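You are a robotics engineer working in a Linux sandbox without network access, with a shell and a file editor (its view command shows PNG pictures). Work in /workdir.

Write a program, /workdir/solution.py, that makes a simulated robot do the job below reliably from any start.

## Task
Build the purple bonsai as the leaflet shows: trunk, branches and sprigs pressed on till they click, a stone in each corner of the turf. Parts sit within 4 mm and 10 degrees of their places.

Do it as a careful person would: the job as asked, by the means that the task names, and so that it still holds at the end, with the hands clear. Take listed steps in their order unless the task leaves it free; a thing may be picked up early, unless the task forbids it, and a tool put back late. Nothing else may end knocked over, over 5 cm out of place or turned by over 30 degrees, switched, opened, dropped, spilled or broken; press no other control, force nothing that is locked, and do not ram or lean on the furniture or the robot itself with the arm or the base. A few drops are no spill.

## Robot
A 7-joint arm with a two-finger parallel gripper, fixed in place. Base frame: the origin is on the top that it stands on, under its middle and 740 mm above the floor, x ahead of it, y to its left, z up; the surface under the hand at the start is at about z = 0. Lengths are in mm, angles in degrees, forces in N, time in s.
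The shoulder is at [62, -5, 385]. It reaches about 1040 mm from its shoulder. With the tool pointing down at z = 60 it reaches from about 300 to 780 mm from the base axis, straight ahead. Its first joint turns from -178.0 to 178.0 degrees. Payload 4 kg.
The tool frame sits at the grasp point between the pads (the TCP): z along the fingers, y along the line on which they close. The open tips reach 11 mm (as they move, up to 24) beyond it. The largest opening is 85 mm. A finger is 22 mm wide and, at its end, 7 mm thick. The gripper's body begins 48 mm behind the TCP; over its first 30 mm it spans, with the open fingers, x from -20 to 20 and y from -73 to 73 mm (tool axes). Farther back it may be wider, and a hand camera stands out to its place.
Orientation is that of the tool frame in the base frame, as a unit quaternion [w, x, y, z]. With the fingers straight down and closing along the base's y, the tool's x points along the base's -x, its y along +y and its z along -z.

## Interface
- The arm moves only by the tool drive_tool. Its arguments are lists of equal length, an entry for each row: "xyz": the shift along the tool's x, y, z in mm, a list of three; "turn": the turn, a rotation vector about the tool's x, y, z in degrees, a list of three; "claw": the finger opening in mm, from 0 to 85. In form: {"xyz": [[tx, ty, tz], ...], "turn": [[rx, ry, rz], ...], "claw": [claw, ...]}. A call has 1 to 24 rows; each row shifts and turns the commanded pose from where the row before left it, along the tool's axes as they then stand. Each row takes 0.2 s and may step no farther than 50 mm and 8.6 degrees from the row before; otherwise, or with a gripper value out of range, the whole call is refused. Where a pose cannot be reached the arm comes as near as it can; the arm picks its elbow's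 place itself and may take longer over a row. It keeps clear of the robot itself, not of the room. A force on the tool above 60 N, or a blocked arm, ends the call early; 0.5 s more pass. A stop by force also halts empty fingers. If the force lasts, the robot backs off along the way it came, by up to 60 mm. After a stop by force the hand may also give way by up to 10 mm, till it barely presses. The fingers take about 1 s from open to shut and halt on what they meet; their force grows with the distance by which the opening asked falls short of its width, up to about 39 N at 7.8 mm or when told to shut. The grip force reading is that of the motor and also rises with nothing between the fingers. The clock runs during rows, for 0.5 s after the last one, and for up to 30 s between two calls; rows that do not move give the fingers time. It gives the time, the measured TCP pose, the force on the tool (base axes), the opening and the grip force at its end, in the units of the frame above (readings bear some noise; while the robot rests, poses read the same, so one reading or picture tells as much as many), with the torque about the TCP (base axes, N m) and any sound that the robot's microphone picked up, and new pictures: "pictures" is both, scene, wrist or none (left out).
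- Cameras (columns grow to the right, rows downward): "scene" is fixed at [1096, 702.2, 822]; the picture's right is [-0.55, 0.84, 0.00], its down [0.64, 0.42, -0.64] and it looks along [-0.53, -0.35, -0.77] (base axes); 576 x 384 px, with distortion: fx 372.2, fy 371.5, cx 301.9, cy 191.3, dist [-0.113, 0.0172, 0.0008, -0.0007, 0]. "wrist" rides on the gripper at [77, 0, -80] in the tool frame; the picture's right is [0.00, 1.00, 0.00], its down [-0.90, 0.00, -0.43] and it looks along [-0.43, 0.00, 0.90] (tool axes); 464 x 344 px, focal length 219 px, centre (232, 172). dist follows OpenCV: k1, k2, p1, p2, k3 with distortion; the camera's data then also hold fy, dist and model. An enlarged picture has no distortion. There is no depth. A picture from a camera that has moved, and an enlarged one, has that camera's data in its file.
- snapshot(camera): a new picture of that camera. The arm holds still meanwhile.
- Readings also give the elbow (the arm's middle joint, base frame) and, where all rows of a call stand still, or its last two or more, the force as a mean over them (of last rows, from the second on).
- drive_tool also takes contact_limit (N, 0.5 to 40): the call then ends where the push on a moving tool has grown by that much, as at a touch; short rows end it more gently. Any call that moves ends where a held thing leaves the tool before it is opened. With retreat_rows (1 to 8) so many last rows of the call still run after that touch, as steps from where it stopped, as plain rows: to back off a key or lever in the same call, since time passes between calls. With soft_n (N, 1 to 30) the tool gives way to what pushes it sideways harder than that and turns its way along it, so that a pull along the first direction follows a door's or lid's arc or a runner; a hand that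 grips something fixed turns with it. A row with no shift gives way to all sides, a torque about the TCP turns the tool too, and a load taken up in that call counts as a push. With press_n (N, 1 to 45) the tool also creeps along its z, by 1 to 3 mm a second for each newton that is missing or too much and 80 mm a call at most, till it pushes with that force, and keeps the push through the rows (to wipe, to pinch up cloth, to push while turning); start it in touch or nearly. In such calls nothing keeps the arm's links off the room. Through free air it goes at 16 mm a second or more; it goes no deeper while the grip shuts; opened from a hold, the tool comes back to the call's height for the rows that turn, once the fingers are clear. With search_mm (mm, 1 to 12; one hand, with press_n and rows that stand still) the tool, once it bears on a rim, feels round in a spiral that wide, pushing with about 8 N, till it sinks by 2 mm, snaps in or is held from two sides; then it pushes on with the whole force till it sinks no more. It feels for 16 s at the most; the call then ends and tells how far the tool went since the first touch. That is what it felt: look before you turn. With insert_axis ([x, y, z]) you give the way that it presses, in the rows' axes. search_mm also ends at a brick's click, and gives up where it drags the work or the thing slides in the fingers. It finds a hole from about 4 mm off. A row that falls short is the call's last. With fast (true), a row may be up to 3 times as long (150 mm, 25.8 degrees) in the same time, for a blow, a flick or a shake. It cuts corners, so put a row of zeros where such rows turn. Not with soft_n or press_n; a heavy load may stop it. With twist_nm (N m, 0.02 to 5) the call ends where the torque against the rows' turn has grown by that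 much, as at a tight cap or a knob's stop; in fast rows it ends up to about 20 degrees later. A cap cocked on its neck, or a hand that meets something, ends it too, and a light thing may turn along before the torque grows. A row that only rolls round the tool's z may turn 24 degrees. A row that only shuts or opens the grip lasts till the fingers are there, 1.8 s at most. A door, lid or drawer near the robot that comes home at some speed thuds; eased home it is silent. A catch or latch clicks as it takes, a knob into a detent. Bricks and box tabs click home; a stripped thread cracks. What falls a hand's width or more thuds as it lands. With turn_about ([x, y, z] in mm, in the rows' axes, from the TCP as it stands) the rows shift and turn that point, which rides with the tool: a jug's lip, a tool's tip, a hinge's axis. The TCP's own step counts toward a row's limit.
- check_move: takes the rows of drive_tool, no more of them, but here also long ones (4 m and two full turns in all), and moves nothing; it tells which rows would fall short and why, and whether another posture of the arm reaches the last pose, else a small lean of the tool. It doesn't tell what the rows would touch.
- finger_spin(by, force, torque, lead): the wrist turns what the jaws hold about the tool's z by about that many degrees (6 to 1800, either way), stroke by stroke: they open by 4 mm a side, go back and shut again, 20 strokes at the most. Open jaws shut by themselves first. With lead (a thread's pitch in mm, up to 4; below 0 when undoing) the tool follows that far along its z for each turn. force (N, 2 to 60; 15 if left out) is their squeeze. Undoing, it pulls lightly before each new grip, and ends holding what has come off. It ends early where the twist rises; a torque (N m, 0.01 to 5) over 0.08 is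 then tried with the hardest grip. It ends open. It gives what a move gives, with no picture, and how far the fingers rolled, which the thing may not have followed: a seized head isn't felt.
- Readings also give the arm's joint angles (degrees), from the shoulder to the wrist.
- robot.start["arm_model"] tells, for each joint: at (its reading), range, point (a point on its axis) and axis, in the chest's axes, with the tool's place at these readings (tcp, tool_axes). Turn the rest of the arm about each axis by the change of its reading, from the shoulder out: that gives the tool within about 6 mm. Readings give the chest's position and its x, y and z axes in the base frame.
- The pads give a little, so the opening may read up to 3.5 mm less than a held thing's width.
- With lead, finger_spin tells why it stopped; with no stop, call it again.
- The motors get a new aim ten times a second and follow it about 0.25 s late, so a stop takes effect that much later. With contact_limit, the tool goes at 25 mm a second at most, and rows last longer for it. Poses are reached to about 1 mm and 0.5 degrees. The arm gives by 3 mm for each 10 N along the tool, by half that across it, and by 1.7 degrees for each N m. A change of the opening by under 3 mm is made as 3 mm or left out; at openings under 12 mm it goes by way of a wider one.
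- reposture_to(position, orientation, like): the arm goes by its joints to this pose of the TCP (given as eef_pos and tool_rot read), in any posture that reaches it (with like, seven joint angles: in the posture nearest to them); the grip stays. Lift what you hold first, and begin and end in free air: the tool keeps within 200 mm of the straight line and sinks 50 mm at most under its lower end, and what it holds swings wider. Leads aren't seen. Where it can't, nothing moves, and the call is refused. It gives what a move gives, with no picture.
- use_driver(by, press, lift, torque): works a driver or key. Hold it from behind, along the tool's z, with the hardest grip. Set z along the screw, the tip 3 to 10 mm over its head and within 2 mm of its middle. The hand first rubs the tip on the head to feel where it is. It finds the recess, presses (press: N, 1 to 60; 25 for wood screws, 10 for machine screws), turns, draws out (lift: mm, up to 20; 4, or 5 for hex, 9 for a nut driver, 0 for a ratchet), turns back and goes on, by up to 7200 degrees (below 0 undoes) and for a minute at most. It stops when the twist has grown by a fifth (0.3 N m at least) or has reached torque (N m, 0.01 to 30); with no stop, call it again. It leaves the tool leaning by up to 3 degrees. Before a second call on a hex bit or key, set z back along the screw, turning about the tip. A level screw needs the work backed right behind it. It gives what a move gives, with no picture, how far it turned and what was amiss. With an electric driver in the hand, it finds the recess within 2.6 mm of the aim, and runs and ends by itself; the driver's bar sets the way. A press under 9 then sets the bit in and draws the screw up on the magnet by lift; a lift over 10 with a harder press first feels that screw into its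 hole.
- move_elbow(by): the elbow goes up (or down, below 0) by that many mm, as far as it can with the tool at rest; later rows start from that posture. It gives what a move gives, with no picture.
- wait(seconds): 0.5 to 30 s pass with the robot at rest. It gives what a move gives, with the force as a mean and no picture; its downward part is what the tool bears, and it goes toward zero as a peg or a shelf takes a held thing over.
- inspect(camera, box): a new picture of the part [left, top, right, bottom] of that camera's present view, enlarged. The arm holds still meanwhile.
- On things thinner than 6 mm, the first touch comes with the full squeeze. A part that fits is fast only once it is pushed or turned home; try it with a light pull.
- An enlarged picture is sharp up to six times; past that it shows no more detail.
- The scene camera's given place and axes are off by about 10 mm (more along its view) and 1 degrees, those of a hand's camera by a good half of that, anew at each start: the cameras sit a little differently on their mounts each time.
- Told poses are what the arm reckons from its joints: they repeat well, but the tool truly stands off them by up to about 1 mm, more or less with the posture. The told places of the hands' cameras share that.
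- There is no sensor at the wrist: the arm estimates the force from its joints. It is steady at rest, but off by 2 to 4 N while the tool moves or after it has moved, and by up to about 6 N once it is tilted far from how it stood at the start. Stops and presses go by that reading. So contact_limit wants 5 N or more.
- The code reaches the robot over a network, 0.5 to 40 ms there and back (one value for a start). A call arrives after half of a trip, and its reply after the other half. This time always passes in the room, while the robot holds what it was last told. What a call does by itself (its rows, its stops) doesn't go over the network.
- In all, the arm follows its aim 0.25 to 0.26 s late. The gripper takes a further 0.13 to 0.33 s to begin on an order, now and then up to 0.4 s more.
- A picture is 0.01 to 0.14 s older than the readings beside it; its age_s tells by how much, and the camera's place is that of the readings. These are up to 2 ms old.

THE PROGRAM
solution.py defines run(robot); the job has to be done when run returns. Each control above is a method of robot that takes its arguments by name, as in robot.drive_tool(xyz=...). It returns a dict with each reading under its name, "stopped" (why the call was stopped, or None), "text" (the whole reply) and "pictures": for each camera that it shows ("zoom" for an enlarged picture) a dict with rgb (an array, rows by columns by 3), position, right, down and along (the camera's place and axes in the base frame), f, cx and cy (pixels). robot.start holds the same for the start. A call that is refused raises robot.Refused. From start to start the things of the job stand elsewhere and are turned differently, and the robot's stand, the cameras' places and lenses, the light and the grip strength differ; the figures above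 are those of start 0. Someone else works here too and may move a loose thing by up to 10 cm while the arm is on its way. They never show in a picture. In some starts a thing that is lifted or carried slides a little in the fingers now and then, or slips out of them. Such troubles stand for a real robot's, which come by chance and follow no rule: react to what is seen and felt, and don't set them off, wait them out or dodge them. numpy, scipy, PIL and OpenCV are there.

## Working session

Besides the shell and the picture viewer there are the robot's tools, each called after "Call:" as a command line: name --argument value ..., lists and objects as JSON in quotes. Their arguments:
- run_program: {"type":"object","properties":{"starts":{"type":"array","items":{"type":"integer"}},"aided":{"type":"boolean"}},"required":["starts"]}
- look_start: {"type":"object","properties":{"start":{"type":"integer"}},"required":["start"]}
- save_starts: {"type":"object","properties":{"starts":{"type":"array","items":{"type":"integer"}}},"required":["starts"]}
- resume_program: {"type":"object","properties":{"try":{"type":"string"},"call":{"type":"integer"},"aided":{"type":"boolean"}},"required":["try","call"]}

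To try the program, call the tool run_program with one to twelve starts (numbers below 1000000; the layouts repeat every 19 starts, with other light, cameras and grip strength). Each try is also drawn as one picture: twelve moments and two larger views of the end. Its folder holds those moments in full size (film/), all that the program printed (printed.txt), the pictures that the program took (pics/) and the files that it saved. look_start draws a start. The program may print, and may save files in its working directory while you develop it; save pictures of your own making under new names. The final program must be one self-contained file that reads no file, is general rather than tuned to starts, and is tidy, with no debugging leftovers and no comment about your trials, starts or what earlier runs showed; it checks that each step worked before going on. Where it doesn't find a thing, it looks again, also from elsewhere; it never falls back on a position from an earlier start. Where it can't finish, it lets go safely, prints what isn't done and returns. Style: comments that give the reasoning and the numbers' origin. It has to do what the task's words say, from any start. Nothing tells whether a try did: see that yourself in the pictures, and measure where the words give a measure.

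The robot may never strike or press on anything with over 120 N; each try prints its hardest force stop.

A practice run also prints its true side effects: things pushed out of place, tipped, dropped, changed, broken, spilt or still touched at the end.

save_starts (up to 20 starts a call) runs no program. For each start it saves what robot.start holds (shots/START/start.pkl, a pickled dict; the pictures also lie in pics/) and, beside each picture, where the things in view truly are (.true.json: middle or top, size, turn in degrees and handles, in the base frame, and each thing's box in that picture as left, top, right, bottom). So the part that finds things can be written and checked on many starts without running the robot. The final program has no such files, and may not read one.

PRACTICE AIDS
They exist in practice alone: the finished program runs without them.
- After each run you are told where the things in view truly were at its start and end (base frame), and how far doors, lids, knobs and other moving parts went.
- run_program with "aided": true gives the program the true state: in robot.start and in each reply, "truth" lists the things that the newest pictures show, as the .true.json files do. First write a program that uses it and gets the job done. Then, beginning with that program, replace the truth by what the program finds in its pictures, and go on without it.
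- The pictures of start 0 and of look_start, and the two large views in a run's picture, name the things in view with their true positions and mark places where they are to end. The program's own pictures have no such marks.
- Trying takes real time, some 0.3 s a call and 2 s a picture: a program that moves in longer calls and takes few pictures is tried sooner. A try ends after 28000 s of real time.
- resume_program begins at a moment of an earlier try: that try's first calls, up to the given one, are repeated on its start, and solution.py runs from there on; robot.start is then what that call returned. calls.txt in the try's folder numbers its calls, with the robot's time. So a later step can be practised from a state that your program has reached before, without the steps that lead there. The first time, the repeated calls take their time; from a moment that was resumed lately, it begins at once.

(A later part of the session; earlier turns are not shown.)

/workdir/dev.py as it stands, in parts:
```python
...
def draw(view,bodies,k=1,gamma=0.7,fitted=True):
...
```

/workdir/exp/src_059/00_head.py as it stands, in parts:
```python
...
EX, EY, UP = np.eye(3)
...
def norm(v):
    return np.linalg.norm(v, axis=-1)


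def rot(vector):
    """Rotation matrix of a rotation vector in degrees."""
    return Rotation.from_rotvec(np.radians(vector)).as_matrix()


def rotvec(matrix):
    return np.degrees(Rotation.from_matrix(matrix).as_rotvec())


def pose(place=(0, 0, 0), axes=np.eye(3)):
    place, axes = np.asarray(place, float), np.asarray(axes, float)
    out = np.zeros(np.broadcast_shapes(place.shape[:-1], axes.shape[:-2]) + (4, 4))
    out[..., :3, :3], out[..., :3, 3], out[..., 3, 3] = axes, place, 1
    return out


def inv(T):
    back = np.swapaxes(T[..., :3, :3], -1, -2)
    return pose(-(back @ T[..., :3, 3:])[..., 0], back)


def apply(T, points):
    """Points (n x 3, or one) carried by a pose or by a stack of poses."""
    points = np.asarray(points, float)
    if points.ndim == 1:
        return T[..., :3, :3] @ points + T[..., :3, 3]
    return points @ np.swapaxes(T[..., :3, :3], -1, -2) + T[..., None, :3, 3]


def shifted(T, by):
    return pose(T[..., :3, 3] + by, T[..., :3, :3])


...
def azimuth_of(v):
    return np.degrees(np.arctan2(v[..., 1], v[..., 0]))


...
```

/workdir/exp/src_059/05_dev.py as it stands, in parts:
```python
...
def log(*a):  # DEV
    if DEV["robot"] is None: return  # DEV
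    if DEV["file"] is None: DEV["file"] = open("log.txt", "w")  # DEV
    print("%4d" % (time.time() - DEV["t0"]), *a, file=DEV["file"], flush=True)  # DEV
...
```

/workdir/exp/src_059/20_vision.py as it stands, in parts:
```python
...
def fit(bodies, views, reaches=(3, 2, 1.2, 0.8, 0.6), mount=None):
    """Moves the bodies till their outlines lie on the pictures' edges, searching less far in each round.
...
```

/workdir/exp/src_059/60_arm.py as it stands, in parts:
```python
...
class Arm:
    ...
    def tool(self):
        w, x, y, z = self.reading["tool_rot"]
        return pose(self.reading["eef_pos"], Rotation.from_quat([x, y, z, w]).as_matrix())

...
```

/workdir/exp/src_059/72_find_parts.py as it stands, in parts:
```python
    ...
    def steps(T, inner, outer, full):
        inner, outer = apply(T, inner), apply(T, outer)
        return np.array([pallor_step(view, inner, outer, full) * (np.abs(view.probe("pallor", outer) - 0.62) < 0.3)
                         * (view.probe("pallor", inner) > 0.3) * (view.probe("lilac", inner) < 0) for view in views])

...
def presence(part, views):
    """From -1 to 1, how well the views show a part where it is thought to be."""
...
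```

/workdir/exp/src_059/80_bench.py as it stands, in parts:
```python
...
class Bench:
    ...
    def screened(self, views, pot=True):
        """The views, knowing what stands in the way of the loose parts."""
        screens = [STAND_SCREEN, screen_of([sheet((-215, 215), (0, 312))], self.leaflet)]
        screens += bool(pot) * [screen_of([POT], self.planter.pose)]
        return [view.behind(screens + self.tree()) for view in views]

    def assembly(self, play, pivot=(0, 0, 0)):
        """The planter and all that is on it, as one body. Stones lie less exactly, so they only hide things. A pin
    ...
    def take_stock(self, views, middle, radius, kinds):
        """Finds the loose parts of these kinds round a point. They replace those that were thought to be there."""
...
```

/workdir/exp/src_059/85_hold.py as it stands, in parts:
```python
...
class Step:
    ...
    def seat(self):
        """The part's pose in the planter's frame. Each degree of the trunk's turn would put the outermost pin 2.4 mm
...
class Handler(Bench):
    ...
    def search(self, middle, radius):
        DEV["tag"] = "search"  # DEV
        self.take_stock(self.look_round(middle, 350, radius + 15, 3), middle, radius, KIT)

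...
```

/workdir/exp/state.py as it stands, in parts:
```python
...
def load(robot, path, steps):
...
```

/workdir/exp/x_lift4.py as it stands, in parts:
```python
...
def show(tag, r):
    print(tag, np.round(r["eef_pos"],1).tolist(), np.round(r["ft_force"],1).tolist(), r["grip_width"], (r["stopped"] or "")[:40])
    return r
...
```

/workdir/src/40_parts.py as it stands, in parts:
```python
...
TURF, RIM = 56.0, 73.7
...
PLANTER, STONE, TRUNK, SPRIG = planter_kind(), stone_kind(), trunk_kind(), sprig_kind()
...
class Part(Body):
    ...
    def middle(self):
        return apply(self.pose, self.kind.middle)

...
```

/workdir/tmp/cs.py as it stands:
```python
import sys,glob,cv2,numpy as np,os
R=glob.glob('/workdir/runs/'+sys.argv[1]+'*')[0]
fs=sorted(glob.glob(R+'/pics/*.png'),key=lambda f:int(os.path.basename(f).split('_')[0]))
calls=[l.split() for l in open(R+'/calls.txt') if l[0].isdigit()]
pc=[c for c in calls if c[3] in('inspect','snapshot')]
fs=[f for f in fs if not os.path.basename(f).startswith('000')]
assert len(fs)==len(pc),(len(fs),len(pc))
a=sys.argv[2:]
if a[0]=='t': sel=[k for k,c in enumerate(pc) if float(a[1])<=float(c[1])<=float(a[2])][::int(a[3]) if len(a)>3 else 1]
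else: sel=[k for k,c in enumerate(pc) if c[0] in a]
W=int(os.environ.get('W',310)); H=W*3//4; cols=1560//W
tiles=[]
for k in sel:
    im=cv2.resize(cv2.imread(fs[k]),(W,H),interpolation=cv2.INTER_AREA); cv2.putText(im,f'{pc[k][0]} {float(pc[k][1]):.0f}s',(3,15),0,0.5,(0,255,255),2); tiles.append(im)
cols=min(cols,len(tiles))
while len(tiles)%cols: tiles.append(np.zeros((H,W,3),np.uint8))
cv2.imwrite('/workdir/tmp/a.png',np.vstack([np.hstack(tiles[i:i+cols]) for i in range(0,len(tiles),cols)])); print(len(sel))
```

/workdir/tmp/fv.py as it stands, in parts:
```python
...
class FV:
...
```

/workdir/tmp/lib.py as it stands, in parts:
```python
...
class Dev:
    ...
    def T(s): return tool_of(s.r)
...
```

View /workdir/tmp/a.png

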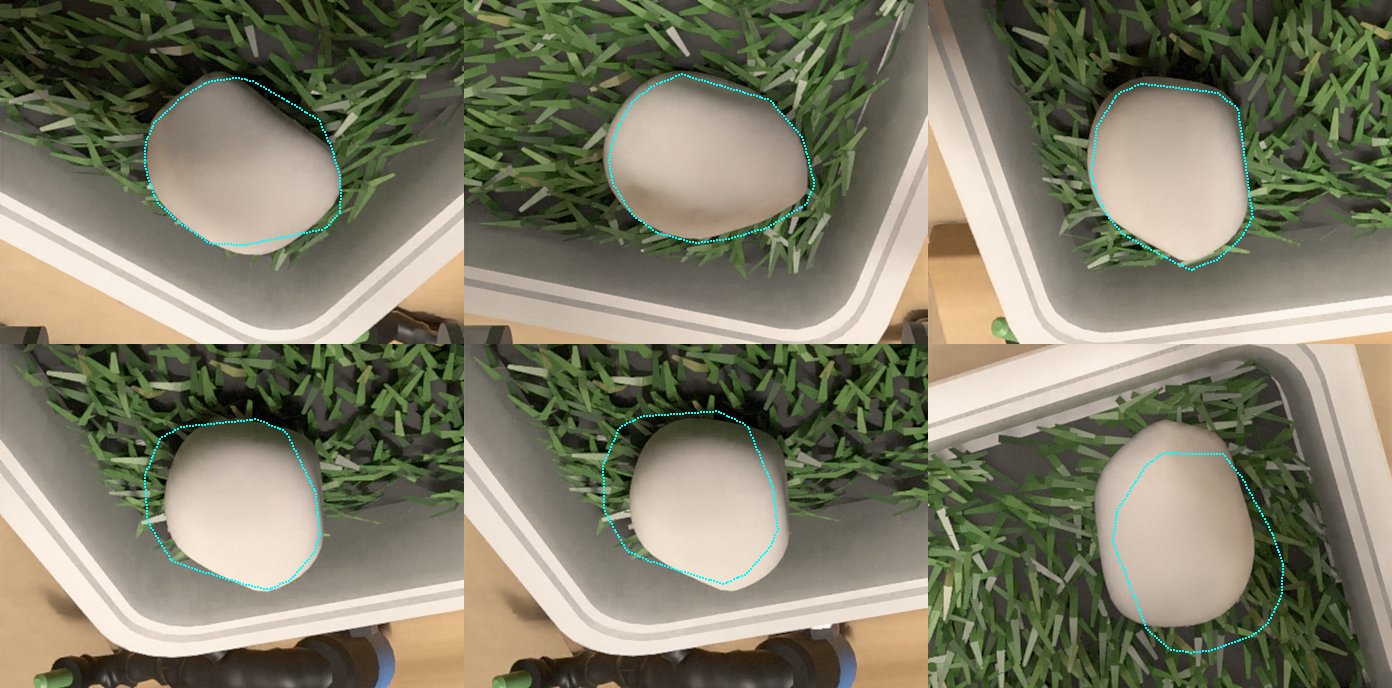

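```bash
cd /workdir && cat > tmp/z4.py <<'E'
import glob,re,pickle,numpy as np
rows=[]; w=lambda a:(a+90)%180-90; w4=lambda a:(a+45)%90-45
for R in sorted(glob.glob('/workdir/runs/03[0-9]_*')+glob.glob('/workdir/runs/040_*')+glob.glob('/workdir/runs/062_*')):
    try: L=open(R+'/log.txt').read().splitlines(); M=pickle.load(open(R+'/views.pkl','rb'))
    except: continue
    step=''; cur=None; wd=0; pre=None
    for i,l in enumerate(L):
        m=re.search(r'===== (.*)',l)
        if m: step=m.group(1)
        if 'stone' not in step: continue
        t=re.search(r'truth \[[^\]]*\] (\S+) (\S+) err (\[[^\]]*\]) az (\S+) tilt',L[i+1]) if i+1<len(L) else None
        m=re.search(r' grip (\d+) cost \S+ width (\S+)',l)
        if m: wd=float(m.group(2))
        if 'sharpened' in l and t: pre=w(float(t.group(4))-float(t.group(1)))
        m=re.search(r'line up.* pic (\d+)',l)
        if m and t:
            v=M[int(m.group(1))-1]; T=v['tool']; ty=np.degrees(np.arctan2(T[1,1],T[0,1]))
            cur=[wd,v['opening'],w4(float(t.group(1))-ty),w4(float(t.group(4))-ty),float(t.group(1)),float(t.group(2)),pre]
        m=re.search(r' check (\[[^\]]*\]) (\[[^\]]*\])',l)
        if m and t and cur:
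            rows.append(cur+[w(float(t.group(1))-cur[4]),float(m.group(2).strip('[]').split()[-1])]); cur=None
a=np.array(rows,float); print(len(a))
for tag,s in (('across',a[:,1]<29),('along',a[:,1]>=29)):
    b=a[s]; print(tag,len(b),'opening',np.percentile(b[:,1],[5,50,95]))
    for name,x in (('true in hand',b[:,2]),('estimated',b[:,3]),('est-true',b[:,3]-b[:,2]),('settle',b[:,7]),('true+settle',b[:,2]+b[:,7]),('true+settle-est',b[:,2]+b[:,7]-b[:,3]),('check',b[:,8]),('tilt',b[:,5])):
        print('  %-16s mean %.1f sd %.1f'%(name,x.mean(),x.std()),np.percentile(x,[1,10,25,50,75,90,99]).round(1))
    print('  fit',np.polyfit(b[:,3],b[:,2]+b[:,7],1),np.std(b[:,2]+b[:,7]-np.polyval(np.polyfit(b[:,3],b[:,2]+b[:,7],1),b[:,3])))
import matplotlib
E
python tmp/z4.py 2>&1 | grep -v matplotlib; grep -n -A8 "STONE_CORNERS =" src/39_limbs.py | cut -c1-200
```

```text
167
across 134 opening [24.7 25.9 26.5]
  true in hand     mean -4.0 sd 3.6 [-12.3  -9.5  -6.9  -2.8  -1.   -0.5   0.4]
  estimated        mean -2.7 sd 2.5 [-9.2 -6.3 -4.4 -2.3 -1.   0.2  1.5]
  est-true         mean 1.3 sd 2.9 [-3.  -1.   0.   1.   2.   4.7 10. ]
  settle           mean -0.9 sd 2.1 [-5. -3. -2. -1.  1.  2.  3.]
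  true+settle      mean -5.0 sd 3.2 [-12.9  -9.3  -7.1  -4.6  -2.6  -1.    1.2]
  true+settle-est  mean -2.2 sd 3.2 [-13.   -5.   -3.8  -2.    0.    1.    3.7]
  check            mean -1.5 sd 2.5 [-8.9 -4.3 -2.7 -1.2  0.3  1.3  2.8]
  tilt             mean 1.7 sd 1.2 [0.  0.  1.  1.  2.8 3.  4.7]
  fit [ 0.49634362 -3.6082515 ] 2.948931697374415
along 33 opening [35.56 36.   36.1 ]
  true in hand     mean 0.2 sd 1.2 [-1.4 -1.1 -0.7  0.   0.5  1.9  3.1]
  estimated        mean 0.5 sd 3.8 [-11.7  -3.1  -0.8   1.    2.9   4.4   5.8]
  est-true         mean 0.4 sd 3.5 [-11.1  -3.   -1.    1.    3.    3.    4. ]
  settle           mean -0.2 sd 1.6 [-5.  -2.  -1.   0.   0.   1.8  2.7]
  true+settle      mean -0.0 sd 1.6 [-3.3 -2.2 -0.9 -0.1  0.9  2.2  3. ]
  true+settle-est  mean -0.6 sd 3.6 [-5.7 -3.8 -3.  -1.   1.   3.6 10.1]
  check            mean 0.3 sd 2.8 [-4.  -2.4 -1.7  0.5  1.6  2.8  8.9]
  tilt             mean 2.1 sd 1.5 [0.  1.  1.  2.  2.  3.8 6.4]
  fit [ 0.15662848 -0.1297137 ] 1.5193428943322353
Traceback (most recent call last):
  File "/workdir/tmp/z4.py", line 28, in <module>
43:STONE_CORNERS = 0.1 * np.array([
44-    (61,-102,6), (-60,-99,11), (108,-68,12), (-107,67,14), (-103,-63,22), (148,86,51), (107,-117,52), (-145,82,55),
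45-    (144,-82,55), (170,43,55), (-55,-130,56), (103,110,57), (-100,104,61), (-100,-103,61), (-162,0,67),
46-    (-176,-17,100), (-163,-50,100), (-140,79,100), (118,121,100), (153,92,100), (156,-95,100), (174,56,100),
47-    (177,-57,100), (182,-18,100), (-169,0,138), (0,131,140), (-165,-41,142), (168,-42,144), (-106,-114,146),
48-    (56,135,146), (-56,-135,147), (147,85,147), (107,118,148), (107,-117,148), (150,-88,150), (-57,90,176),
49-    (108,68,188), (-135,-24,190), (0,111,191), (61,101,192), (-110,-70,193), (110,-70,193), (-62,-103,196),
50-    (62,-103,196), (-73,0,214), (52,41,218), (53,-42,222), (-53,-42,223)])
51-
```

```bash
cd /workdir && cat > tmp/z5.py <<'E'
from fv import *
F=FV('061_start203','062_start203','done0'); job=F.job; step=F.steps[1]; ims=[]
for calls,near in (((169,173),178),((247,251),257),((260,264),271),((284,288),292),((371,375),380),((385,389),393)):
    views=[F(c) for c in calls]; seat=job.planter.pose@step.seat; mid=apply(seat,STONE.middle)
    found=[p for p in job.take_stock(views,mid,STONE.reach+40,{SPRIG,STONE}) if p.kind is STONE]
    new=min(found,key=lambda p:norm(p.middle-mid),default=None)
    if new is None: print(calls,'none'); continue
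    fit([new],new.views,(5,3,2,1.2,.8,.6)); d=inv(seat)@new.pose
    v=job.screened([F(near,36)],pot=new.middle[2]<TURF)
    print(calls,d[:3,3],rotvec(d[:3,:3]),'match %.2f'%new.match,new.seen,'close %.2f'%presence(new,v),new.play,new.middle[2])
    ims.append(show(draw(v[0],[new])))
cv2.imwrite('/workdir/tmp/a.png',np.vstack([np.hstack(ims[:3]),np.hstack(ims[3:])]))
E
cd tmp && python z5.py; cd ..; grep -n -A42 "^def find_stones" src/72_find_parts.py; sed -n 256,262p runs/061_start203/calls.txt; sed -n 271,284p runs/061_start203/calls.txt
```

```text
(169, 173) [-1.43 -1.59 -0.02] [  0.08   0.09 173.59] match 0.66 120 close 1.34 [ 3.   3.   0.1  0.3  0.3 25. ] 65.88119732804064
(247, 251) [-0.65 -1.21 -0.03] [-0.04  0.08 -5.81] match 0.68 120 close 1.35 [ 3.   3.   0.1  0.3  0.3 25. ] 65.87171267077855
(260, 264) [-0.79 -1.16  0.01] [ 0.05  0.06 -7.52] match 0.70 121 close 1.37 [ 3.   3.   0.1  0.3  0.3 25. ] 65.91622625447323
(284, 288) [-4.97 -3.31  0.01] [ -0.03   0.05 -17.22] match 0.57 119 close 1.24 [ 3.   3.   0.1  0.3  0.3 25. ] 65.91634311765466
(371, 375) [-6.67 -3.19 -0.03] [ -0.03   0.08 -14.94] match 0.61 119 close 0.83 [ 3.   3.   0.1  0.3  0.3 25. ] 65.87364149298497
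(385, 389) [-6.82 -2.76  0.04] [  0.02   0.06 -15.89] match 0.65 121 close 1.35 [ 3.   3.   0.1  0.3  0.3 25. ] 65.94460089634464
121:def find_stones(views, places):
122-    points = places + 10 * UP
123-    points = points[sum(view.probe("white", points) > 0 for view in views) >= min(2, len(views))]
124-    votes = np.array([stone_votes(view, points) for view in views]).reshape(len(views), -1)
125-    return [pose_stone(views, middle - 10 * UP) for middle in pick_peaks(points, votes, views, 20, min(2, len(views)))]
126-
127-
128-def pose_stone(views, foot):
129-    """The votes follow the lit side and may be 8 mm off. The steepest views show the cleanest outline."""
130-    views = [view for view in views if view.probe("open", foot[None] + 10 * UP)[0] > 0.5]
131-    views = sorted(views, key=lambda view: -unit(view.pose[:3, 3] - foot)[2])[:3]
132-    rough = Part(STONE, pose(foot), (8, 8, 0.1, 0.1, 0.1, 40))
133-    fit([rough], views, (12, 10, 8, 6, 5))
134-    stones = [Part(STONE, rough.pose @ T, (3, 3, 0.1, 0.3, 0.3, 25)) for T in level_poses([0, 0, 0], 45)]
135-    for stone in stones:
136-        fit([stone], views, (5, 4, 3, 2, 1.2, 0.8))
137-    return max(stones, key=lambda stone: stone.match)
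138-
139-
140-@lru_cache(None)
141-def probes_of(kind):
142-    """Rows of colour, points, weight, and the leeway in mm that a collar's far side calls for."""
143-    black = np.vstack([limb[::2, :3] for limb in kind.shape.limbs] + [[0, 0, 16], [0, 0, 22]])
144-    return [("black", black, 2.0, 0), ("green", np.array(kind.pins) + 6 * UP, 0.35 * len(kind.pins), 2),
145-            *((colour, np.array([middle], float), 0.5, 12) for colour, middle in kind.collars.items())]
146-
147-
148-def black_score(kind, poses, views, leeway):
149-    """A collar that is not seen may just be hidden by the part itself, so that counts little against a pose."""
150-    score = 0
151-    for colour, points, weight, more in probes_of(kind):
152-        points = apply(poses, points)
153-        for view in views:
154-            score += weight * np.maximum(view.probe(colour, points, leeway + more), -0.3 if colour in kind.collars else -1).mean(-1)
155-    return score / len(views)
156-
157-
158-def find_spots(views, colour, level, allowed):
159-    """Places where the views agree on a small patch of this colour; collars may show in one view only."""
160-    spots = [(view, view.blobs(colour)[0][:40]) for view in views]
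161-    points = np.vstack([view.on_level(pixels, level + z) for view, pixels in spots for z in range(4, 110, 5)])
162-    points = points[allowed(points)]
163-    points = points[np.all([view.probe("black", points, 40) + view.probe("open", points) > -0.2 for view in views], 0)]
256 414.9 s wait
257 414.9 s inspect
258 417.3 s reposture_to
259 418.3 s wait
260 418.3 s inspect
261 421.3 s reposture_to
262 424.1 s reposture_to
271 438.1 s inspect
272 439.5 s drive_tool
273 441.8 s drive_tool
274 443.4 s drive_tool
275 444.4 s wait
276 446.3 s drive_tool
277 448.2 s drive_tool
278 449.2 s wait
279 452.1 s reposture_to
280 454.8 s reposture_to
281 457.5 s reposture_to
282 460.1 s reposture_to
283 461.1 s wait
284 461.2 s inspect
```

```bash
cd /workdir && sed -n 1,140p src/60_arm.py | grep -v "# DEV"
```

```text
# ---------------------------------------------------------------- driving the arm

GIVE = 0.33  # mm for each N: the least that arm, pads and part give together, so making way by this never overshoots


class Arm:
    """The robot's controls, with what has to be remembered between calls."""

    def __init__(self, robot):
        self.robot, self.reading = robot, robot.start
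        self.kin = Kinematics(robot.start)
        self.aim = self.tool  # rows count from the commanded pose, not from the measured one
        self.claw = 85.0
        self.mount = NOMINAL_MOUNT
        scene, self.wrist = (robot.start["pictures"][camera] for camera in ("scene", "wrist"))
        self.gains = dict(scene=colour_gains(scene["rgb"].reshape(-1, 3)), wrist=np.ones(3))  # table and wall are both of wood
        self.scene = View(dict(scene, gains=self.gains["scene"]), robot_body(self.kin, self.joints, self.opening), self.tool)
        self.settled, self.scene_is_calibrated = True, False
        self.clicks = 0  # how many snaps the microphone has heard

    @property
    def tool(self):
        w, x, y, z = self.reading["tool_rot"]
        return pose(self.reading["eef_pos"], Rotation.from_quat([x, y, z, w]).as_matrix())

    @property
    def joints(self):
        return np.array(self.reading["joint angles"], float)

    @property
    def opening(self):
        return float(self.reading["grip_width"])

    @property
    def force(self):
        return np.array(self.reading["ft_force"], float)

    def call(self, control, **arguments):
        try:
            self.reading = getattr(self.robot, control)(**arguments)
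        except self.robot.Refused as refusal:
            raise NoWay(f"{control} was refused: {refusal}") from None
        self.settled = False
        self.listen(self.reading)
        return self.reading["stopped"]

    def listen(self, reply):
        heard = [line for line in reply["text"].splitlines() if line.startswith("heard")]
        self.clicks += sum(line.count("snap") + line.count("click") for line in heard)

    def drive(self, poses, **options):
        """Rows through these poses. Returns why the call was stopped, or None."""
        steps = inv(np.array([self.aim, *poses[:-1]])) @ np.array(poses)
        stopped = self.call("drive_tool", xyz=steps[:, :3, 3].tolist(), turn=rotvec(steps[:, :3, :3]).tolist(),
                            claw=[self.claw] * len(poses), **options)
        self.aim = self.tool if stopped or "press_n" in options or gap(self.tool, poses[-1])[0] > 6 else poses[-1]
        return stopped

    def line(self, target, step=25.0, **options):
        """Straight to a pose, ending with a still row in which the arm catches up."""
        distance, angle = gap(self.aim, target)
        count = int(np.clip(np.ceil(max(distance / step, angle / 6)), 1, 23))
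        return self.drive([between(self.aim, target, k / count) for k in range(1, count + 1)] + [target], **options)

    def glide(self, target, step=25.0):
        """A straight move that should meet nothing."""
        stopped = self.line(target, step)
        if stopped or gap(self.tool, target)[0] > 6:
            raise Blocked(f"a straight move fell short ({stopped})")
        self.settled = True

    def push(self, force, aside=0.0):
        """Pushes straight down."""
        self.drive([shifted(self.aim, aside)] * 4, press_n=force, insert_axis=(-self.aim[2, :3]).tolist())

    def press(self, forces, clicks, floor):
        """Presses harder and harder till a new click is heard, or till the tool is so low that the fingers must be
        sliding (which it returns), and takes the load off again. Under load the arm does not give straight: a third
        of a push goes sideways and would cock the part, so it makes way for that."""
        before, given = self.force, np.zeros(3)
        for force in forces:
            if self.clicks == clicks and self.tool[2, 3] > floor:
                aside = GIVE * (self.force - before) * [1, 1, 0]
                self.push(force, aside)
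                given += aside
        sunk = self.tool[2, 3] <= floor
        for _ in range(4):
            if self.force[2] > 6:
                self.drive([shifted(self.aim, GIVE * self.force[2] * UP - 0.6 * given)] * 2)
                self.aim, given = self.tool, 0.4 * given
        return sunk

    def grip(self, opening):
        opening = float(np.clip(opening, 0, 85))
        if opening != self.claw:
            self.claw = opening
            self.drive([self.aim])

    def rest(self):
        if not self.settled:
            self.call("wait", seconds=0.5)
            self.settled = True

    def follow(self, route):
        """Goes through postures in short hops. On a long one the robot may choose a way of its own, which takes no
        account of the room."""
        for goal in route:
            start = self.joints
            hops = int(max(np.abs(goal - start) @ JOINT_WEIGHT / 70, np.abs(goal - start).max() / 45)) + 1
            for share in np.arange(1, hops + 1) / hops:
                self.hop(start + share * (goal - start))
        if gap(self.tool, self.aim)[0] > 10:
            self.aim = self.tool
            raise Blocked("the arm did not arrive")

    def hop(self, q, splits=2):
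        target = self.kin.forward(q)
        x, y, z, w = Rotation.from_matrix(target[:3, :3]).as_quat().tolist()
        try:
            stopped = self.call("reposture_to", position=target[:3, 3].tolist(), orientation=[w, x, y, z], like=q.tolist())
        except NoWay:  # as a rule, only because the wrist passes through its straight posture
            if splits == 0:
                raise
            self.hop((self.joints + q) / 2, splits - 1)
            return self.hop(q, splits - 1)
        self.aim = target
        if stopped or gap(self.tool, target)[0] > 40:  # stretched out, it ends up to 20 mm off with nothing in its way
            self.aim = self.tool
            raise Blocked(f"the arm was stopped on its way ({stopped or 'it met something'})")

    def camera(self):
        """The hand camera as it stands, without a new picture."""
        return View(self.wrist, hand_body(self.opening), self.tool, self.mount)
```

```bash
cd /workdir && cat > tmp/z6.py <<'E'
from fv import *
F=FV('061_start203','062_start203','done0'); job=F.job; step=F.steps[1]; ims=[]
for calls,near in (((247,251),257),((284,288),292),((371,375),380)):
    views=[F(c) for c in calls]; seat=job.planter.pose@step.seat; mid=apply(seat,STONE.middle)
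    found=[p for p in job.take_stock(views,mid,STONE.reach+40,{SPRIG,STONE}) if p.kind is STONE]
    new=min(found,key=lambda p:norm(p.middle-mid),default=None); fit([new],new.views,(5,3,2,1.2,.8,.6))
    for op in (36,44,60):
        v=job.screened([F(near,op)],pot=False); print(near,op,'%.2f'%presence(new,v),end='; ')
    print('pot %.2f'%presence(new,job.screened([F(near,36)],pot=True)))
    v=job.screened([F(near,36)],pot=False)
    for flip in (0,180):
        print(' flip',flip,[ '%.1f'%presence(Part(STONE,shifted(new.pose@pose(axes=rot(flip*UP)),np.array(s,float))),v) for s in ((0,0,0),(2,0,0),(-2,0,0),(0,2,0),(0,-2,0),(0,0,2),(0,0,-2),(3,3,0),(-3,-3,0))])
    T=F(near).tool; print(' tool in stone',(inv(new.pose)@T).round(2)[:3].tolist())
E
cd tmp && python z6.py; cd ..; grep -n -A40 "def take_stock" src/80_bench.py | grep -v DEV
```

```text
257 36 1.35; 257 44 1.35; 257 60 1.35; pot -0.60
 flip 0 ['1.3', '0.3', '1.4', '1.2', '0.7', '1.1', '1.3', '-0.0', '0.2']
 flip 180 ['0.2', '-0.0', '0.5', '0.2', '-0.0', '-0.1', '0.2', '0.1', '0.0']
 tool in stone [[0.41, -0.9, -0.12, 14.15], [-0.91, -0.4, -0.06, 4.17], [0.0, 0.14, -0.99, 98.39]]
292 36 1.24; 292 44 1.24; 292 60 1.24; pot -0.60
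 flip 0 ['1.2', '0.2', '1.1', '0.1', '1.1', '0.1', '1.0', '0.0', '0.8']
 flip 180 ['0.2', '0.0', '0.5', '0.1', '0.4', '-0.0', '0.3', '-0.1', '-0.0']
 tool in stone [[0.87, -0.01, -0.5, 45.51], [-0.01, -1.0, 0.01, 2.33], [-0.5, -0.0, -0.87, 90.58]]
380 36 0.83; 380 44 0.83; 380 60 0.83; pot -0.60
 flip 0 ['0.8', '0.1', '1.2', '0.2', '0.7', '0.1', '1.2', '0.0', '0.7']
 flip 180 ['0.2', '0.1', '0.4', '0.1', '0.4', '-0.2', '0.3', '-0.2', '0.0']
 tool in stone [[0.87, -0.05, -0.5, 47.41], [-0.04, -1.0, 0.03, 0.03], [-0.5, -0.0, -0.87, 93.57]]
295:    def take_stock(self, views, middle, radius, kinds):
296-        """Finds the loose parts of these kinds round a point. They replace those that were thought to be there."""
297-        places, inside = self.places(middle, radius)
298-        outer, inner = self.screened(views), self.screened(views, pot=False)
299-        found, turf_too = [], bool(self.counted and inside.any())  # it is bare at first
300-        for kind, finder in ((SPRIG, find_sprigs), (STONE, find_stones)):
301-            if kind in kinds:
302-                found += finder(outer, places[~inside]) + (finder(inner, places[inside]) if turf_too else [])
303-        elsewhere = self.built + [part for part in self.loose if norm((part.middle - middle)[:2]) > radius + 60]
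304-        black = []
305-        for some, level in [(outer, 0), (inner, TURF)][:1 + turf_too]:
306-            settled = elsewhere + [part for part in share_out(black) if part.match > 0.5]
307-            wanted = [kind for kind in BLACK_KINDS if kind in kinds and all(part.kind is not kind for part in settled)]
308-            black += find_black_parts(wanted, some, level, lambda p: (self.to_edge(p) > 0) & (norm((p - middle)[:, :2]) < radius + 60)
309-                                      & (self.in_planter(p, 40) | (level == 0))) if wanted else []
310-        found, black = ([part for part in parts if not any(overlap(part, other) for other in self.tree())] for parts in (found, black))
311-        found = [part for part in found if not self.is_phantom(part)] + share_out(black)
312-
313-        def outdated(old):
314-            in_sight = sum(view.probe("open", ring(old.middle, 12, 6)).min() > 0.5 for view in outer) >= 2
315-            return (any(new.kind is old.kind and (old.kind in BLACK_KINDS or new.is_at(old)) for new in found)
316-                    or old.kind in kinds and in_sight and norm((old.middle - middle)[:2]) < radius - 25)
317-
318-        self.loose = [old for old in self.loose if not outdated(old)] + found
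319-        for part in found:
320-            part.views = inner if part.middle[2] > TURF else outer
322-        return found
323-
324-
```

```bash
cd /workdir && cat > tmp/z7.py <<'E'
from fv import *
F=FV('061_start203','062_start203','done0'); job=F.job; steps=F.steps; job.built=[steps[0],steps[2],steps[3]]
step=steps[4]
def chk(calls,step,play=(0.6,0.6,0.6,0.7,0.7,2)):
    views=[F(c) for c in calls]; part=Part(step.kind,job.planter.pose@step.seat,play); part.pivot=np.zeros(3); base=job.assembly((2,2,0.3,0.05,0.05,1))
    part.views=job.screened(views,pot=False); fit([part,base],views,(6,4,3,2,1.2,0.8,0.6)); seen=inv(base.pose)@part.pose
    print(step.name,calls,(seen-step.seat)[:3,3],rotvec(seen[:3,:3]@step.seat[:3,:3].T),'match %.2f %.2f'%(part.match,base.match),'presence %.2f'%presence(part,part.views)); return part,base,views
ims=[]
p,b,v=chk((681,687),step); ims+=[show(draw(x,[p,b])) for x in v]
for c,op in ((652,21),(654,21),(659,21)):
    v=F(c,op); part=Part(TRUNK,shifted(job.planter.pose@step.seat,{652:40,654:25.4,659:0}[c]*UP),(2,2,3,2,2,4)); base=job.assembly((2,2,0.3,0.05,0.05,1))
    fit([part,base],[v],(8,6,4,3,2,1.2,.8,.6)); seen=inv(base.pose)@part.pose
    print(c,(seen-step.seat)[:3,3],rotvec(seen[:3,:3]),'match %.2f %.2f'%(part.match,base.match),'tool az %.1f'%azimuth_of((inv(job.planter.pose)@v.tool)[:3,1])); ims.append(show(draw(v,[part,base])))
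ims.append(cv2.resize(cv2.imread(F.files[655]),(464,344)))
cv2.imwrite('/workdir/tmp/a.png',np.vstack([np.hstack(ims[:3]),np.hstack(ims[3:])]))
E
cd tmp && python z7.py; cd ..; sed -n 650,682p runs/061_start203/calls.txt | tr '\n' ';'
```

```text
trunk (681, 687) [ 0.11  0.72 -0.59] [ 0.47 -0.21 -1.65] match 0.52 0.86 presence 0.99
652 [ 0.5   0.49 41.48] [-0.06  0.3   0.37] match 0.49 0.99 tool az -179.3
654 [ 1.09 -0.28 27.99] [ 0.12 -0.03 -0.07] match 0.64 0.00 tool az -179.8
659 [-0.24  0.51  1.98] [-0.18  0.29 -0.45] match 0.47 0.98 tool az -180.0
650 1057.1 s reposture_to;651 1058.1 s wait;652 1058.1 s inspect;653 1061.8 s drive_tool;654 1061.8 s inspect;655 1061.9 s inspect;656 1063.4 s drive_tool;657 1067.0 s drive_tool;658 1068.0 s wait;659 1068.0 s inspect;660 1071.5 s drive_tool;661 1073.6 s drive_tool;662 1074.9 s drive_tool;663 1075.9 s wait;664 1077.2 s drive_tool;665 1078.4 s drive_tool;666 1079.4 s reposture_to;667 1081.7 s reposture_to;668 1083.4 s drive_tool;669 1085.3 s drive_tool;670 1086.2 s drive_tool;671 1087.5 s drive_tool;672 1088.6 s drive_tool;673 1089.9 s drive_tool;674 1091.2 s drive_tool;675 1092.2 s drive_tool;676 1093.1 s drive_tool;677 1094.4 s drive_tool;678 1095.9 s drive_tool;679 1098.9 s reposture_to;680 1099.9 s wait;681 1099.9 s inspect;682 1102.5 s reposture_to;
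```

View /workdir/tmp/a.png

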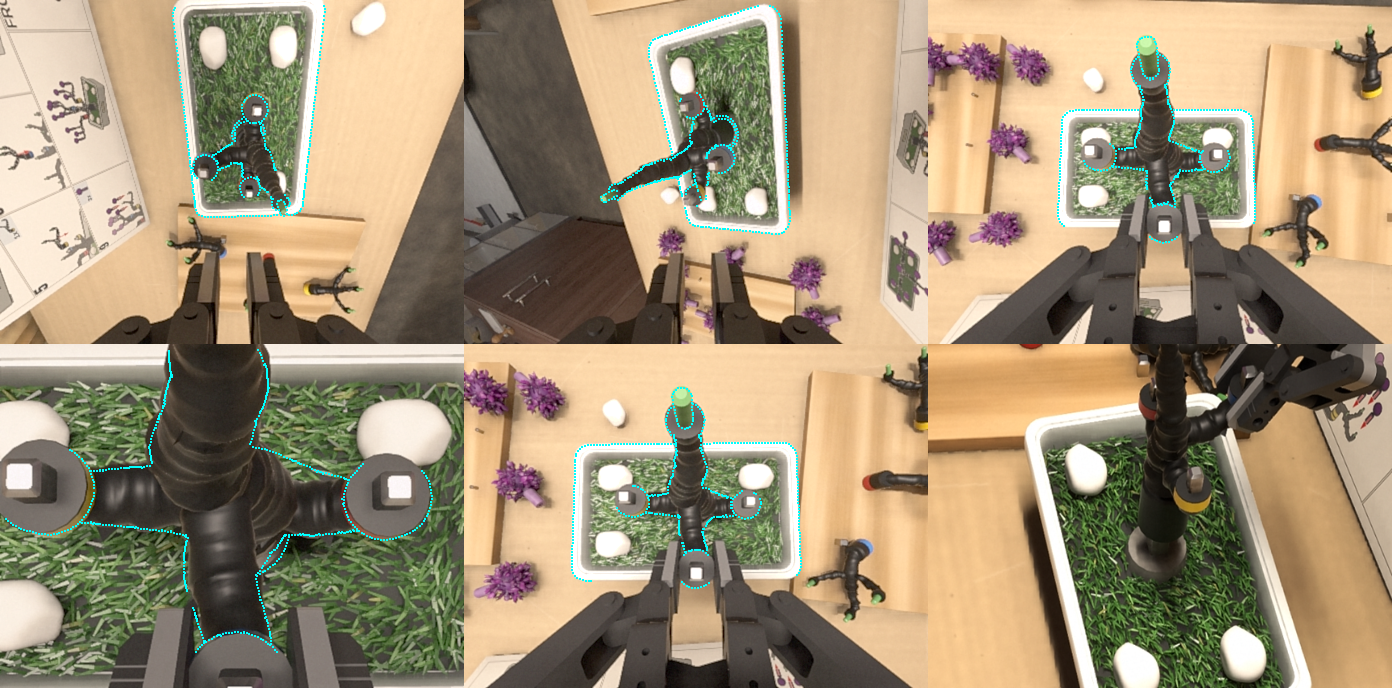

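```bash
cd /workdir && W=220 python tmp/cs.py 061_start203 t 1160 1720
```

```text
41
```

View /workdir/tmp/a.png

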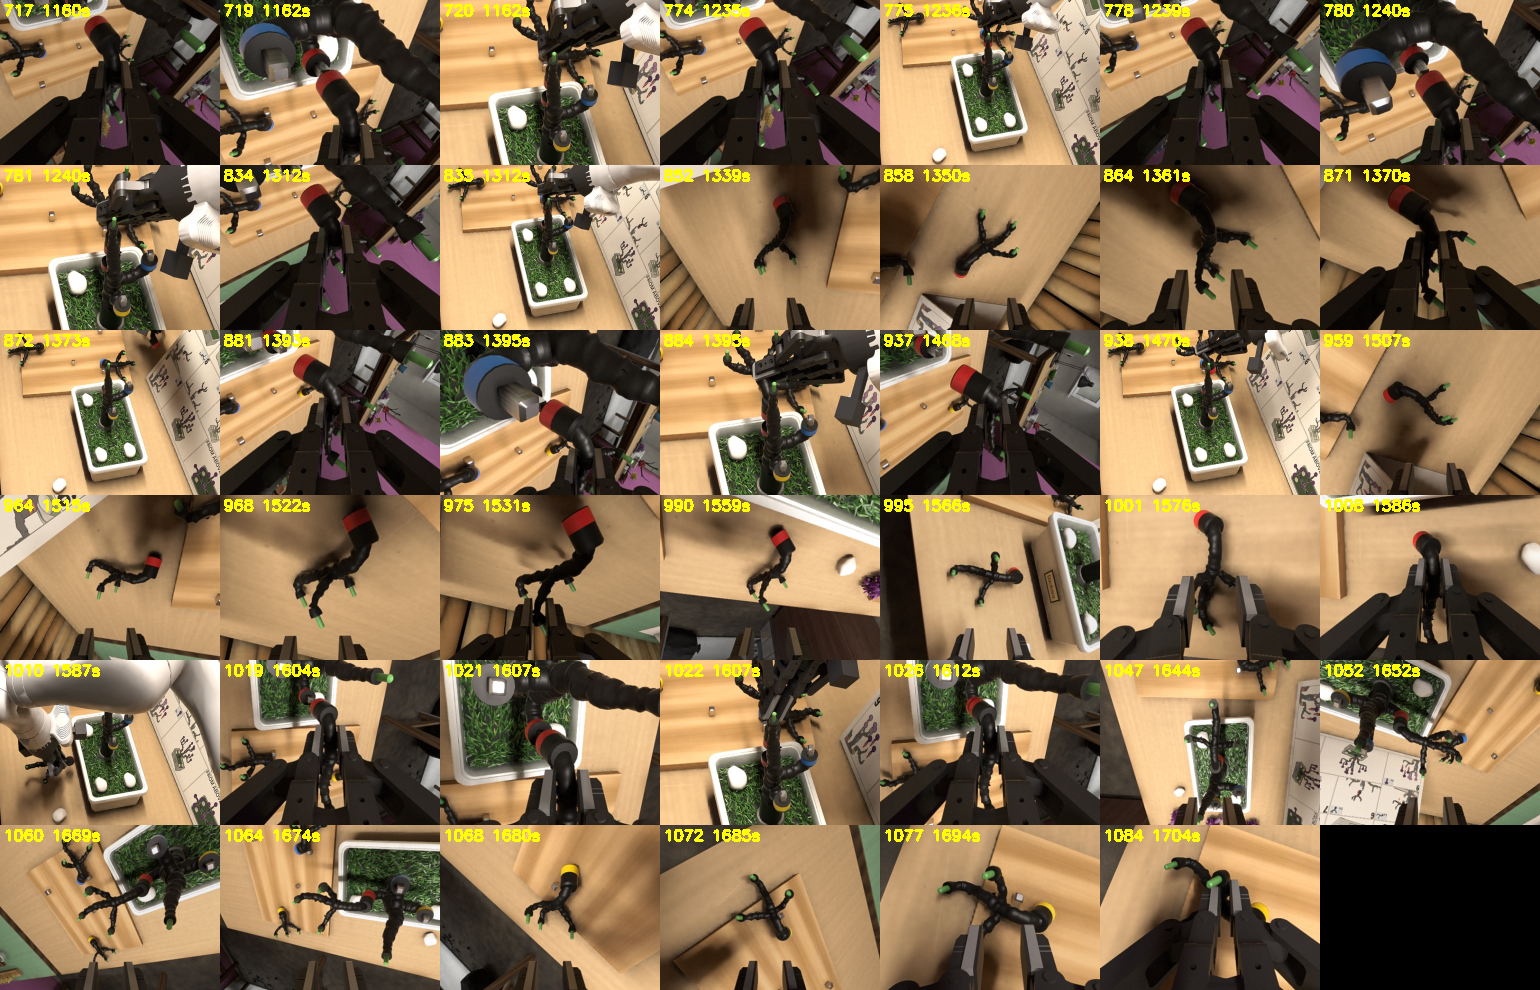

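```bash
cd /workdir && cat > tmp/z8.py <<'E'
from fv import *
F=FV('061_start203','062_start203','done0'); job=F.job; steps=F.steps; job.built=[steps[0],steps[2],steps[3]]
step=steps[4]; ims=[]
for calls,op in (((681,687),30),((719,),12),((780,),12),((883,),12),((1019,),12),((1047,1052),30),((1060,1064),30)):
    views=[F(c,op) for c in calls]; part=Part(TRUNK,job.planter.pose@step.seat,(0.6,0.6,0.6,0.7,0.7,4)); part.pivot=np.zeros(3); base=job.assembly((2,2,0.3,0.05,0.05,1))
    fit([part,base],views,(6,5,4,3,2,1.2,0.8,0.6)); seen=inv(base.pose)@part.pose; b=inv(job.planter.pose)@base.pose
    print(calls,(seen-step.seat)[:3,3],rotvec(seen[:3,:3]),'match %.2f %.2f'%(part.match,base.match),'base',b[:3,3],rotvec(b[:3,:3])[2].round(1),'tool z',views[0].tool[:3,2])
    if op==12 and calls[0]<1000:
        seat=part.pose@steps[5].place; br=Part(steps[5].kind,shifted(seat,21*UP),(4,4,4,4,4,4)); fit([br],views,(8,6,5,4,3,2,1.2,.8,.6)); d=inv(seat)@br.pose
        print('     branch',d[:3,3],rotvec(d[:3,:3]),'%.2f'%br.match); ims.append(show(draw(views[0],[part,base,br])))
ims+=[cv2.resize(cv2.imread(F.files[c]),(464,344)) for c in (720,781,884)]
cv2.imwrite('/workdir/tmp/a.png',np.vstack([np.hstack(ims[:3]),np.hstack(ims[3:])]))
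E
cd tmp && python z8.py; cd ..; cat > tmp/z9.py <<'E'
import glob,re,pickle,numpy as np
rows=[]
for R in sorted(glob.glob('/workdir/runs/03[0-9]_*')+glob.glob('/workdir/runs/040_*')):
    try: L=open(R+'/log.txt').read().splitlines()
    except: continue
    step=''; cur=None; g=None
    for i,l in enumerate(L):
        m=re.search(r'===== (.*)',l)
        if m: step=m.group(1)
        m=re.search(r' grip \d+ cost \S+ width (\S+) z in part (\[[^\]]*\]) at (\[[^\]]*\])',l)
        if m: g=(float(m.group(1)),np.array(m.group(2).strip('[]').split(),float),np.array(m.group(3).strip('[]').split(),float))
        if 'line up' in l and 'branch' in step and 'sprig' not in step and g: cur=[R[-11:],step,g[0],g[1].tolist(),g[2].round().tolist(),0]; rows.append(cur)
        elif 'line up' in l: cur=None
        if 'touch at' in l and cur: cur[-1]+=1
for r in sorted(rows,key=lambda r:r[3][2]):
    if r[2]<20 or r[-1]>1: print(*r)
E
python tmp/z9.py
```

```text
(681, 687) [ 0.07  0.65 -0.54] [ 0.44 -0.18 -2.  ] match 0.52 0.86 base [-0.39 -0.84  0.05] 0.0 tool z [ 0.11  0.   -0.99]
(719,) [-1.11 -0.09  0.6 ] [ 0.63 -0.17 -1.65] match 0.46 0.84 base [ 1.31 -0.28 -0.44] 0.0 tool z [ 0.31  0.54 -0.79]
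     branch [-0.68 -3.02 21.14] [ 1.97 -1.82  3.76] 0.93
(780,) [ 0.4  -0.31 -0.21] [ 0.15  0.33 -2.87] match 0.53 0.00 base [0. 0. 0.] 0.0 tool z [ 0.46  0.56 -0.7 ]
     branch [-0.73 -1.26 20.24] [0.63 0.63 1.53] 0.76
(883,) [ 0.35 -0.78  0.29] [ 0.91 -0.47 -0.34] match 0.50 0.00 base [0. 0. 0.] 0.0 tool z [ 0.27  0.79 -0.55]
     branch [ 0.53 -2.59 18.88] [-1.26 -0.8  -0.46] 0.66
(1019,) [-0.86  0.04  0.36] [ 0.15  0.06 -1.75] match 0.59 0.73 base [ 0.82 -0.06 -0.05] 0.1 tool z [-0.16  0.41 -0.9 ]
(1047, 1052) [-0.54  1.83 -0.27] [ 0.63 -0.1  -1.96] match 0.35 0.75 base [ 1.05 -2.21 -0.05] -0.1 tool z [-0.07  0.17 -0.98]
(1060, 1064) [ 0.39 -0.22 -0.19] [ 0.01 -0.12 -2.39] match 0.43 0.85 base [-0.31 -0.07 -0.16] 0.1 tool z [ 0.41  0.08 -0.91]
/030_start0 forked branch 21.0 [0.3, 0.0, -1.0] [-5.0, 0.0, 33.0] 5
/030_start1 short branch 21.0 [0.0, 0.0, -1.0] [0.0, 0.0, 33.0] 3
/030_start1 forked branch 21.0 [0.3, 0.0, -1.0] [-5.0, 0.0, 33.0] 5
031_start26 short branch 21.0 [0.0, 0.0, -1.0] [0.0, 0.0, 33.0] 4
031_start30 forked branch 21.0 [0.3, 0.0, -1.0] [-5.0, 0.0, 33.0] 2
031_start33 short branch 21.0 [0.0, 0.0, -1.0] [0.0, 0.0, 33.0] 6
031_start34 long branch 21.0 [-0.3, 0.0, -1.0] [5.0, -0.0, 33.0] 2
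032_start28 long branch 12.0 [-0.0, 0.2, -1.0] [18.0, -5.0, 52.0] 1
032_start29 long branch 15.0 [-0.0, -0.3, -1.0] [18.0, 5.0, 52.0] 1
032_start29 short branch 21.0 [0.0, 0.0, -1.0] [0.0, 0.0, 33.0] 2
032_start31 short branch 21.0 [0.0, 0.0, -1.0] [0.0, 0.0, 33.0] 2
032_start35 long branch 21.0 [-0.3, 0.0, -1.0] [5.0, -0.0, 33.0] 4
032_start35 forked branch 21.0 [0.3, 0.0, -1.0] [-5.0, 0.0, 33.0] 5
033_start48 long branch 15.0 [-0.0, -0.3, -1.0] [18.0, 5.0, 52.0] 1
033_start48 forked branch 21.0 [0.3, 0.0, -1.0] [-5.0, 0.0, 33.0] 5
033_start54 short branch 21.0 [-0.3, 0.0, -1.0] [5.0, 0.0, 33.0] 2
034_start51 forked branch 21.0 [0.3, 0.0, -1.0] [-5.0, 0.0, 33.0] 3
034_start52 long branch 21.0 [-0.3, 0.0, -1.0] [5.0, -0.0, 33.0] 2
034_start52 short branch 21.0 [0.0, 0.0, -1.0] [0.0, 0.0, 33.0] 2
035_start51 forked branch 21.0 [0.3, 0.0, -1.0] [-5.0, 0.0, 33.0] 3
037_start67 long branch 15.0 [-0.0, -0.3, -1.0] [18.0, 5.0, 52.0] 1
037_start70 long branch 21.0 [-0.3, 0.0, -1.0] [5.0, 0.0, 33.0] 4
037_start70 short branch 21.0 [0.0, 0.0, -1.0] [0.0, 0.0, 33.0] 3
037_start70 forked branch 21.0 [0.3, 0.0, -1.0] [-5.0, 0.0, 33.0] 2
038_start78 long branch 21.0 [-0.3, 0.0, -1.0] [5.0, -0.0, 33.0] 2
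/030_start2 short branch 12.0 [-0.5, -0.0, -0.9] [65.0, -2.0, 44.0] 1
/030_start0 long branch 15.0 [0.4, 0.5, -0.8] [20.0, -10.0, 50.0] 1
031_start26 long branch 15.0 [0.4, 0.5, -0.8] [20.0, -10.0, 50.0] 1
031_start27 forked branch 12.0 [-0.5, 0.1, -0.8] [73.0, -3.0, 44.0] 1
031_start32 long branch 15.0 [0.4, 0.5, -0.8] [20.0, -10.0, 50.0] 1
033_start23 long branch 15.0 [0.4, 0.5, -0.8] [20.0, -10.0, 50.0] 1
034_start51 long branch 15.0 [0.4, 0.5, -0.8] [20.0, -10.0, 50.0] 1
037_start53 forked branch 12.0 [-0.5, 0.1, -0.8] [73.0, -3.0, 44.0] 1
037_start61 long branch 15.0 [0.4, 0.5, -0.8] [20.0, -10.0, 50.0] 1
033_start45 short branch 15.0 [0.5, -0.4, -0.7] [10.0, 10.0, 48.0] 1
035_start51 short branch 15.0 [0.5, -0.4, -0.7] [10.0, 10.0, 48.0] 1
037_start73 short branch 15.0 [0.5, -0.4, -0.7] [10.0, 10.0, 48.0] 1
038_start89 short branch 15.0 [0.5, -0.4, -0.7] [10.0, 10.0, 48.0] 1
034_start51 long branch 15.0 [0.3, 0.7, -0.6] [20.0, -13.0, 47.0] 1
035_start51 long branch 15.0 [0.3, 0.7, -0.6] [20.0, -13.0, 47.0] 1
038_start72 long branch 15.0 [0.3, 0.7, -0.6] [20.0, -13.0, 47.0] 1
038_start79 short branch 15.0 [0.5, 0.6, -0.6] [11.0, -15.0, 45.0] 1
032_start35 short branch 15.0 [0.4, -0.8, -0.5] [21.0, 16.0, 43.0] 6
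032_start36 forked branch 12.0 [-0.7, 0.7, 0.1] [60.0, -18.0, 27.0] 1
```

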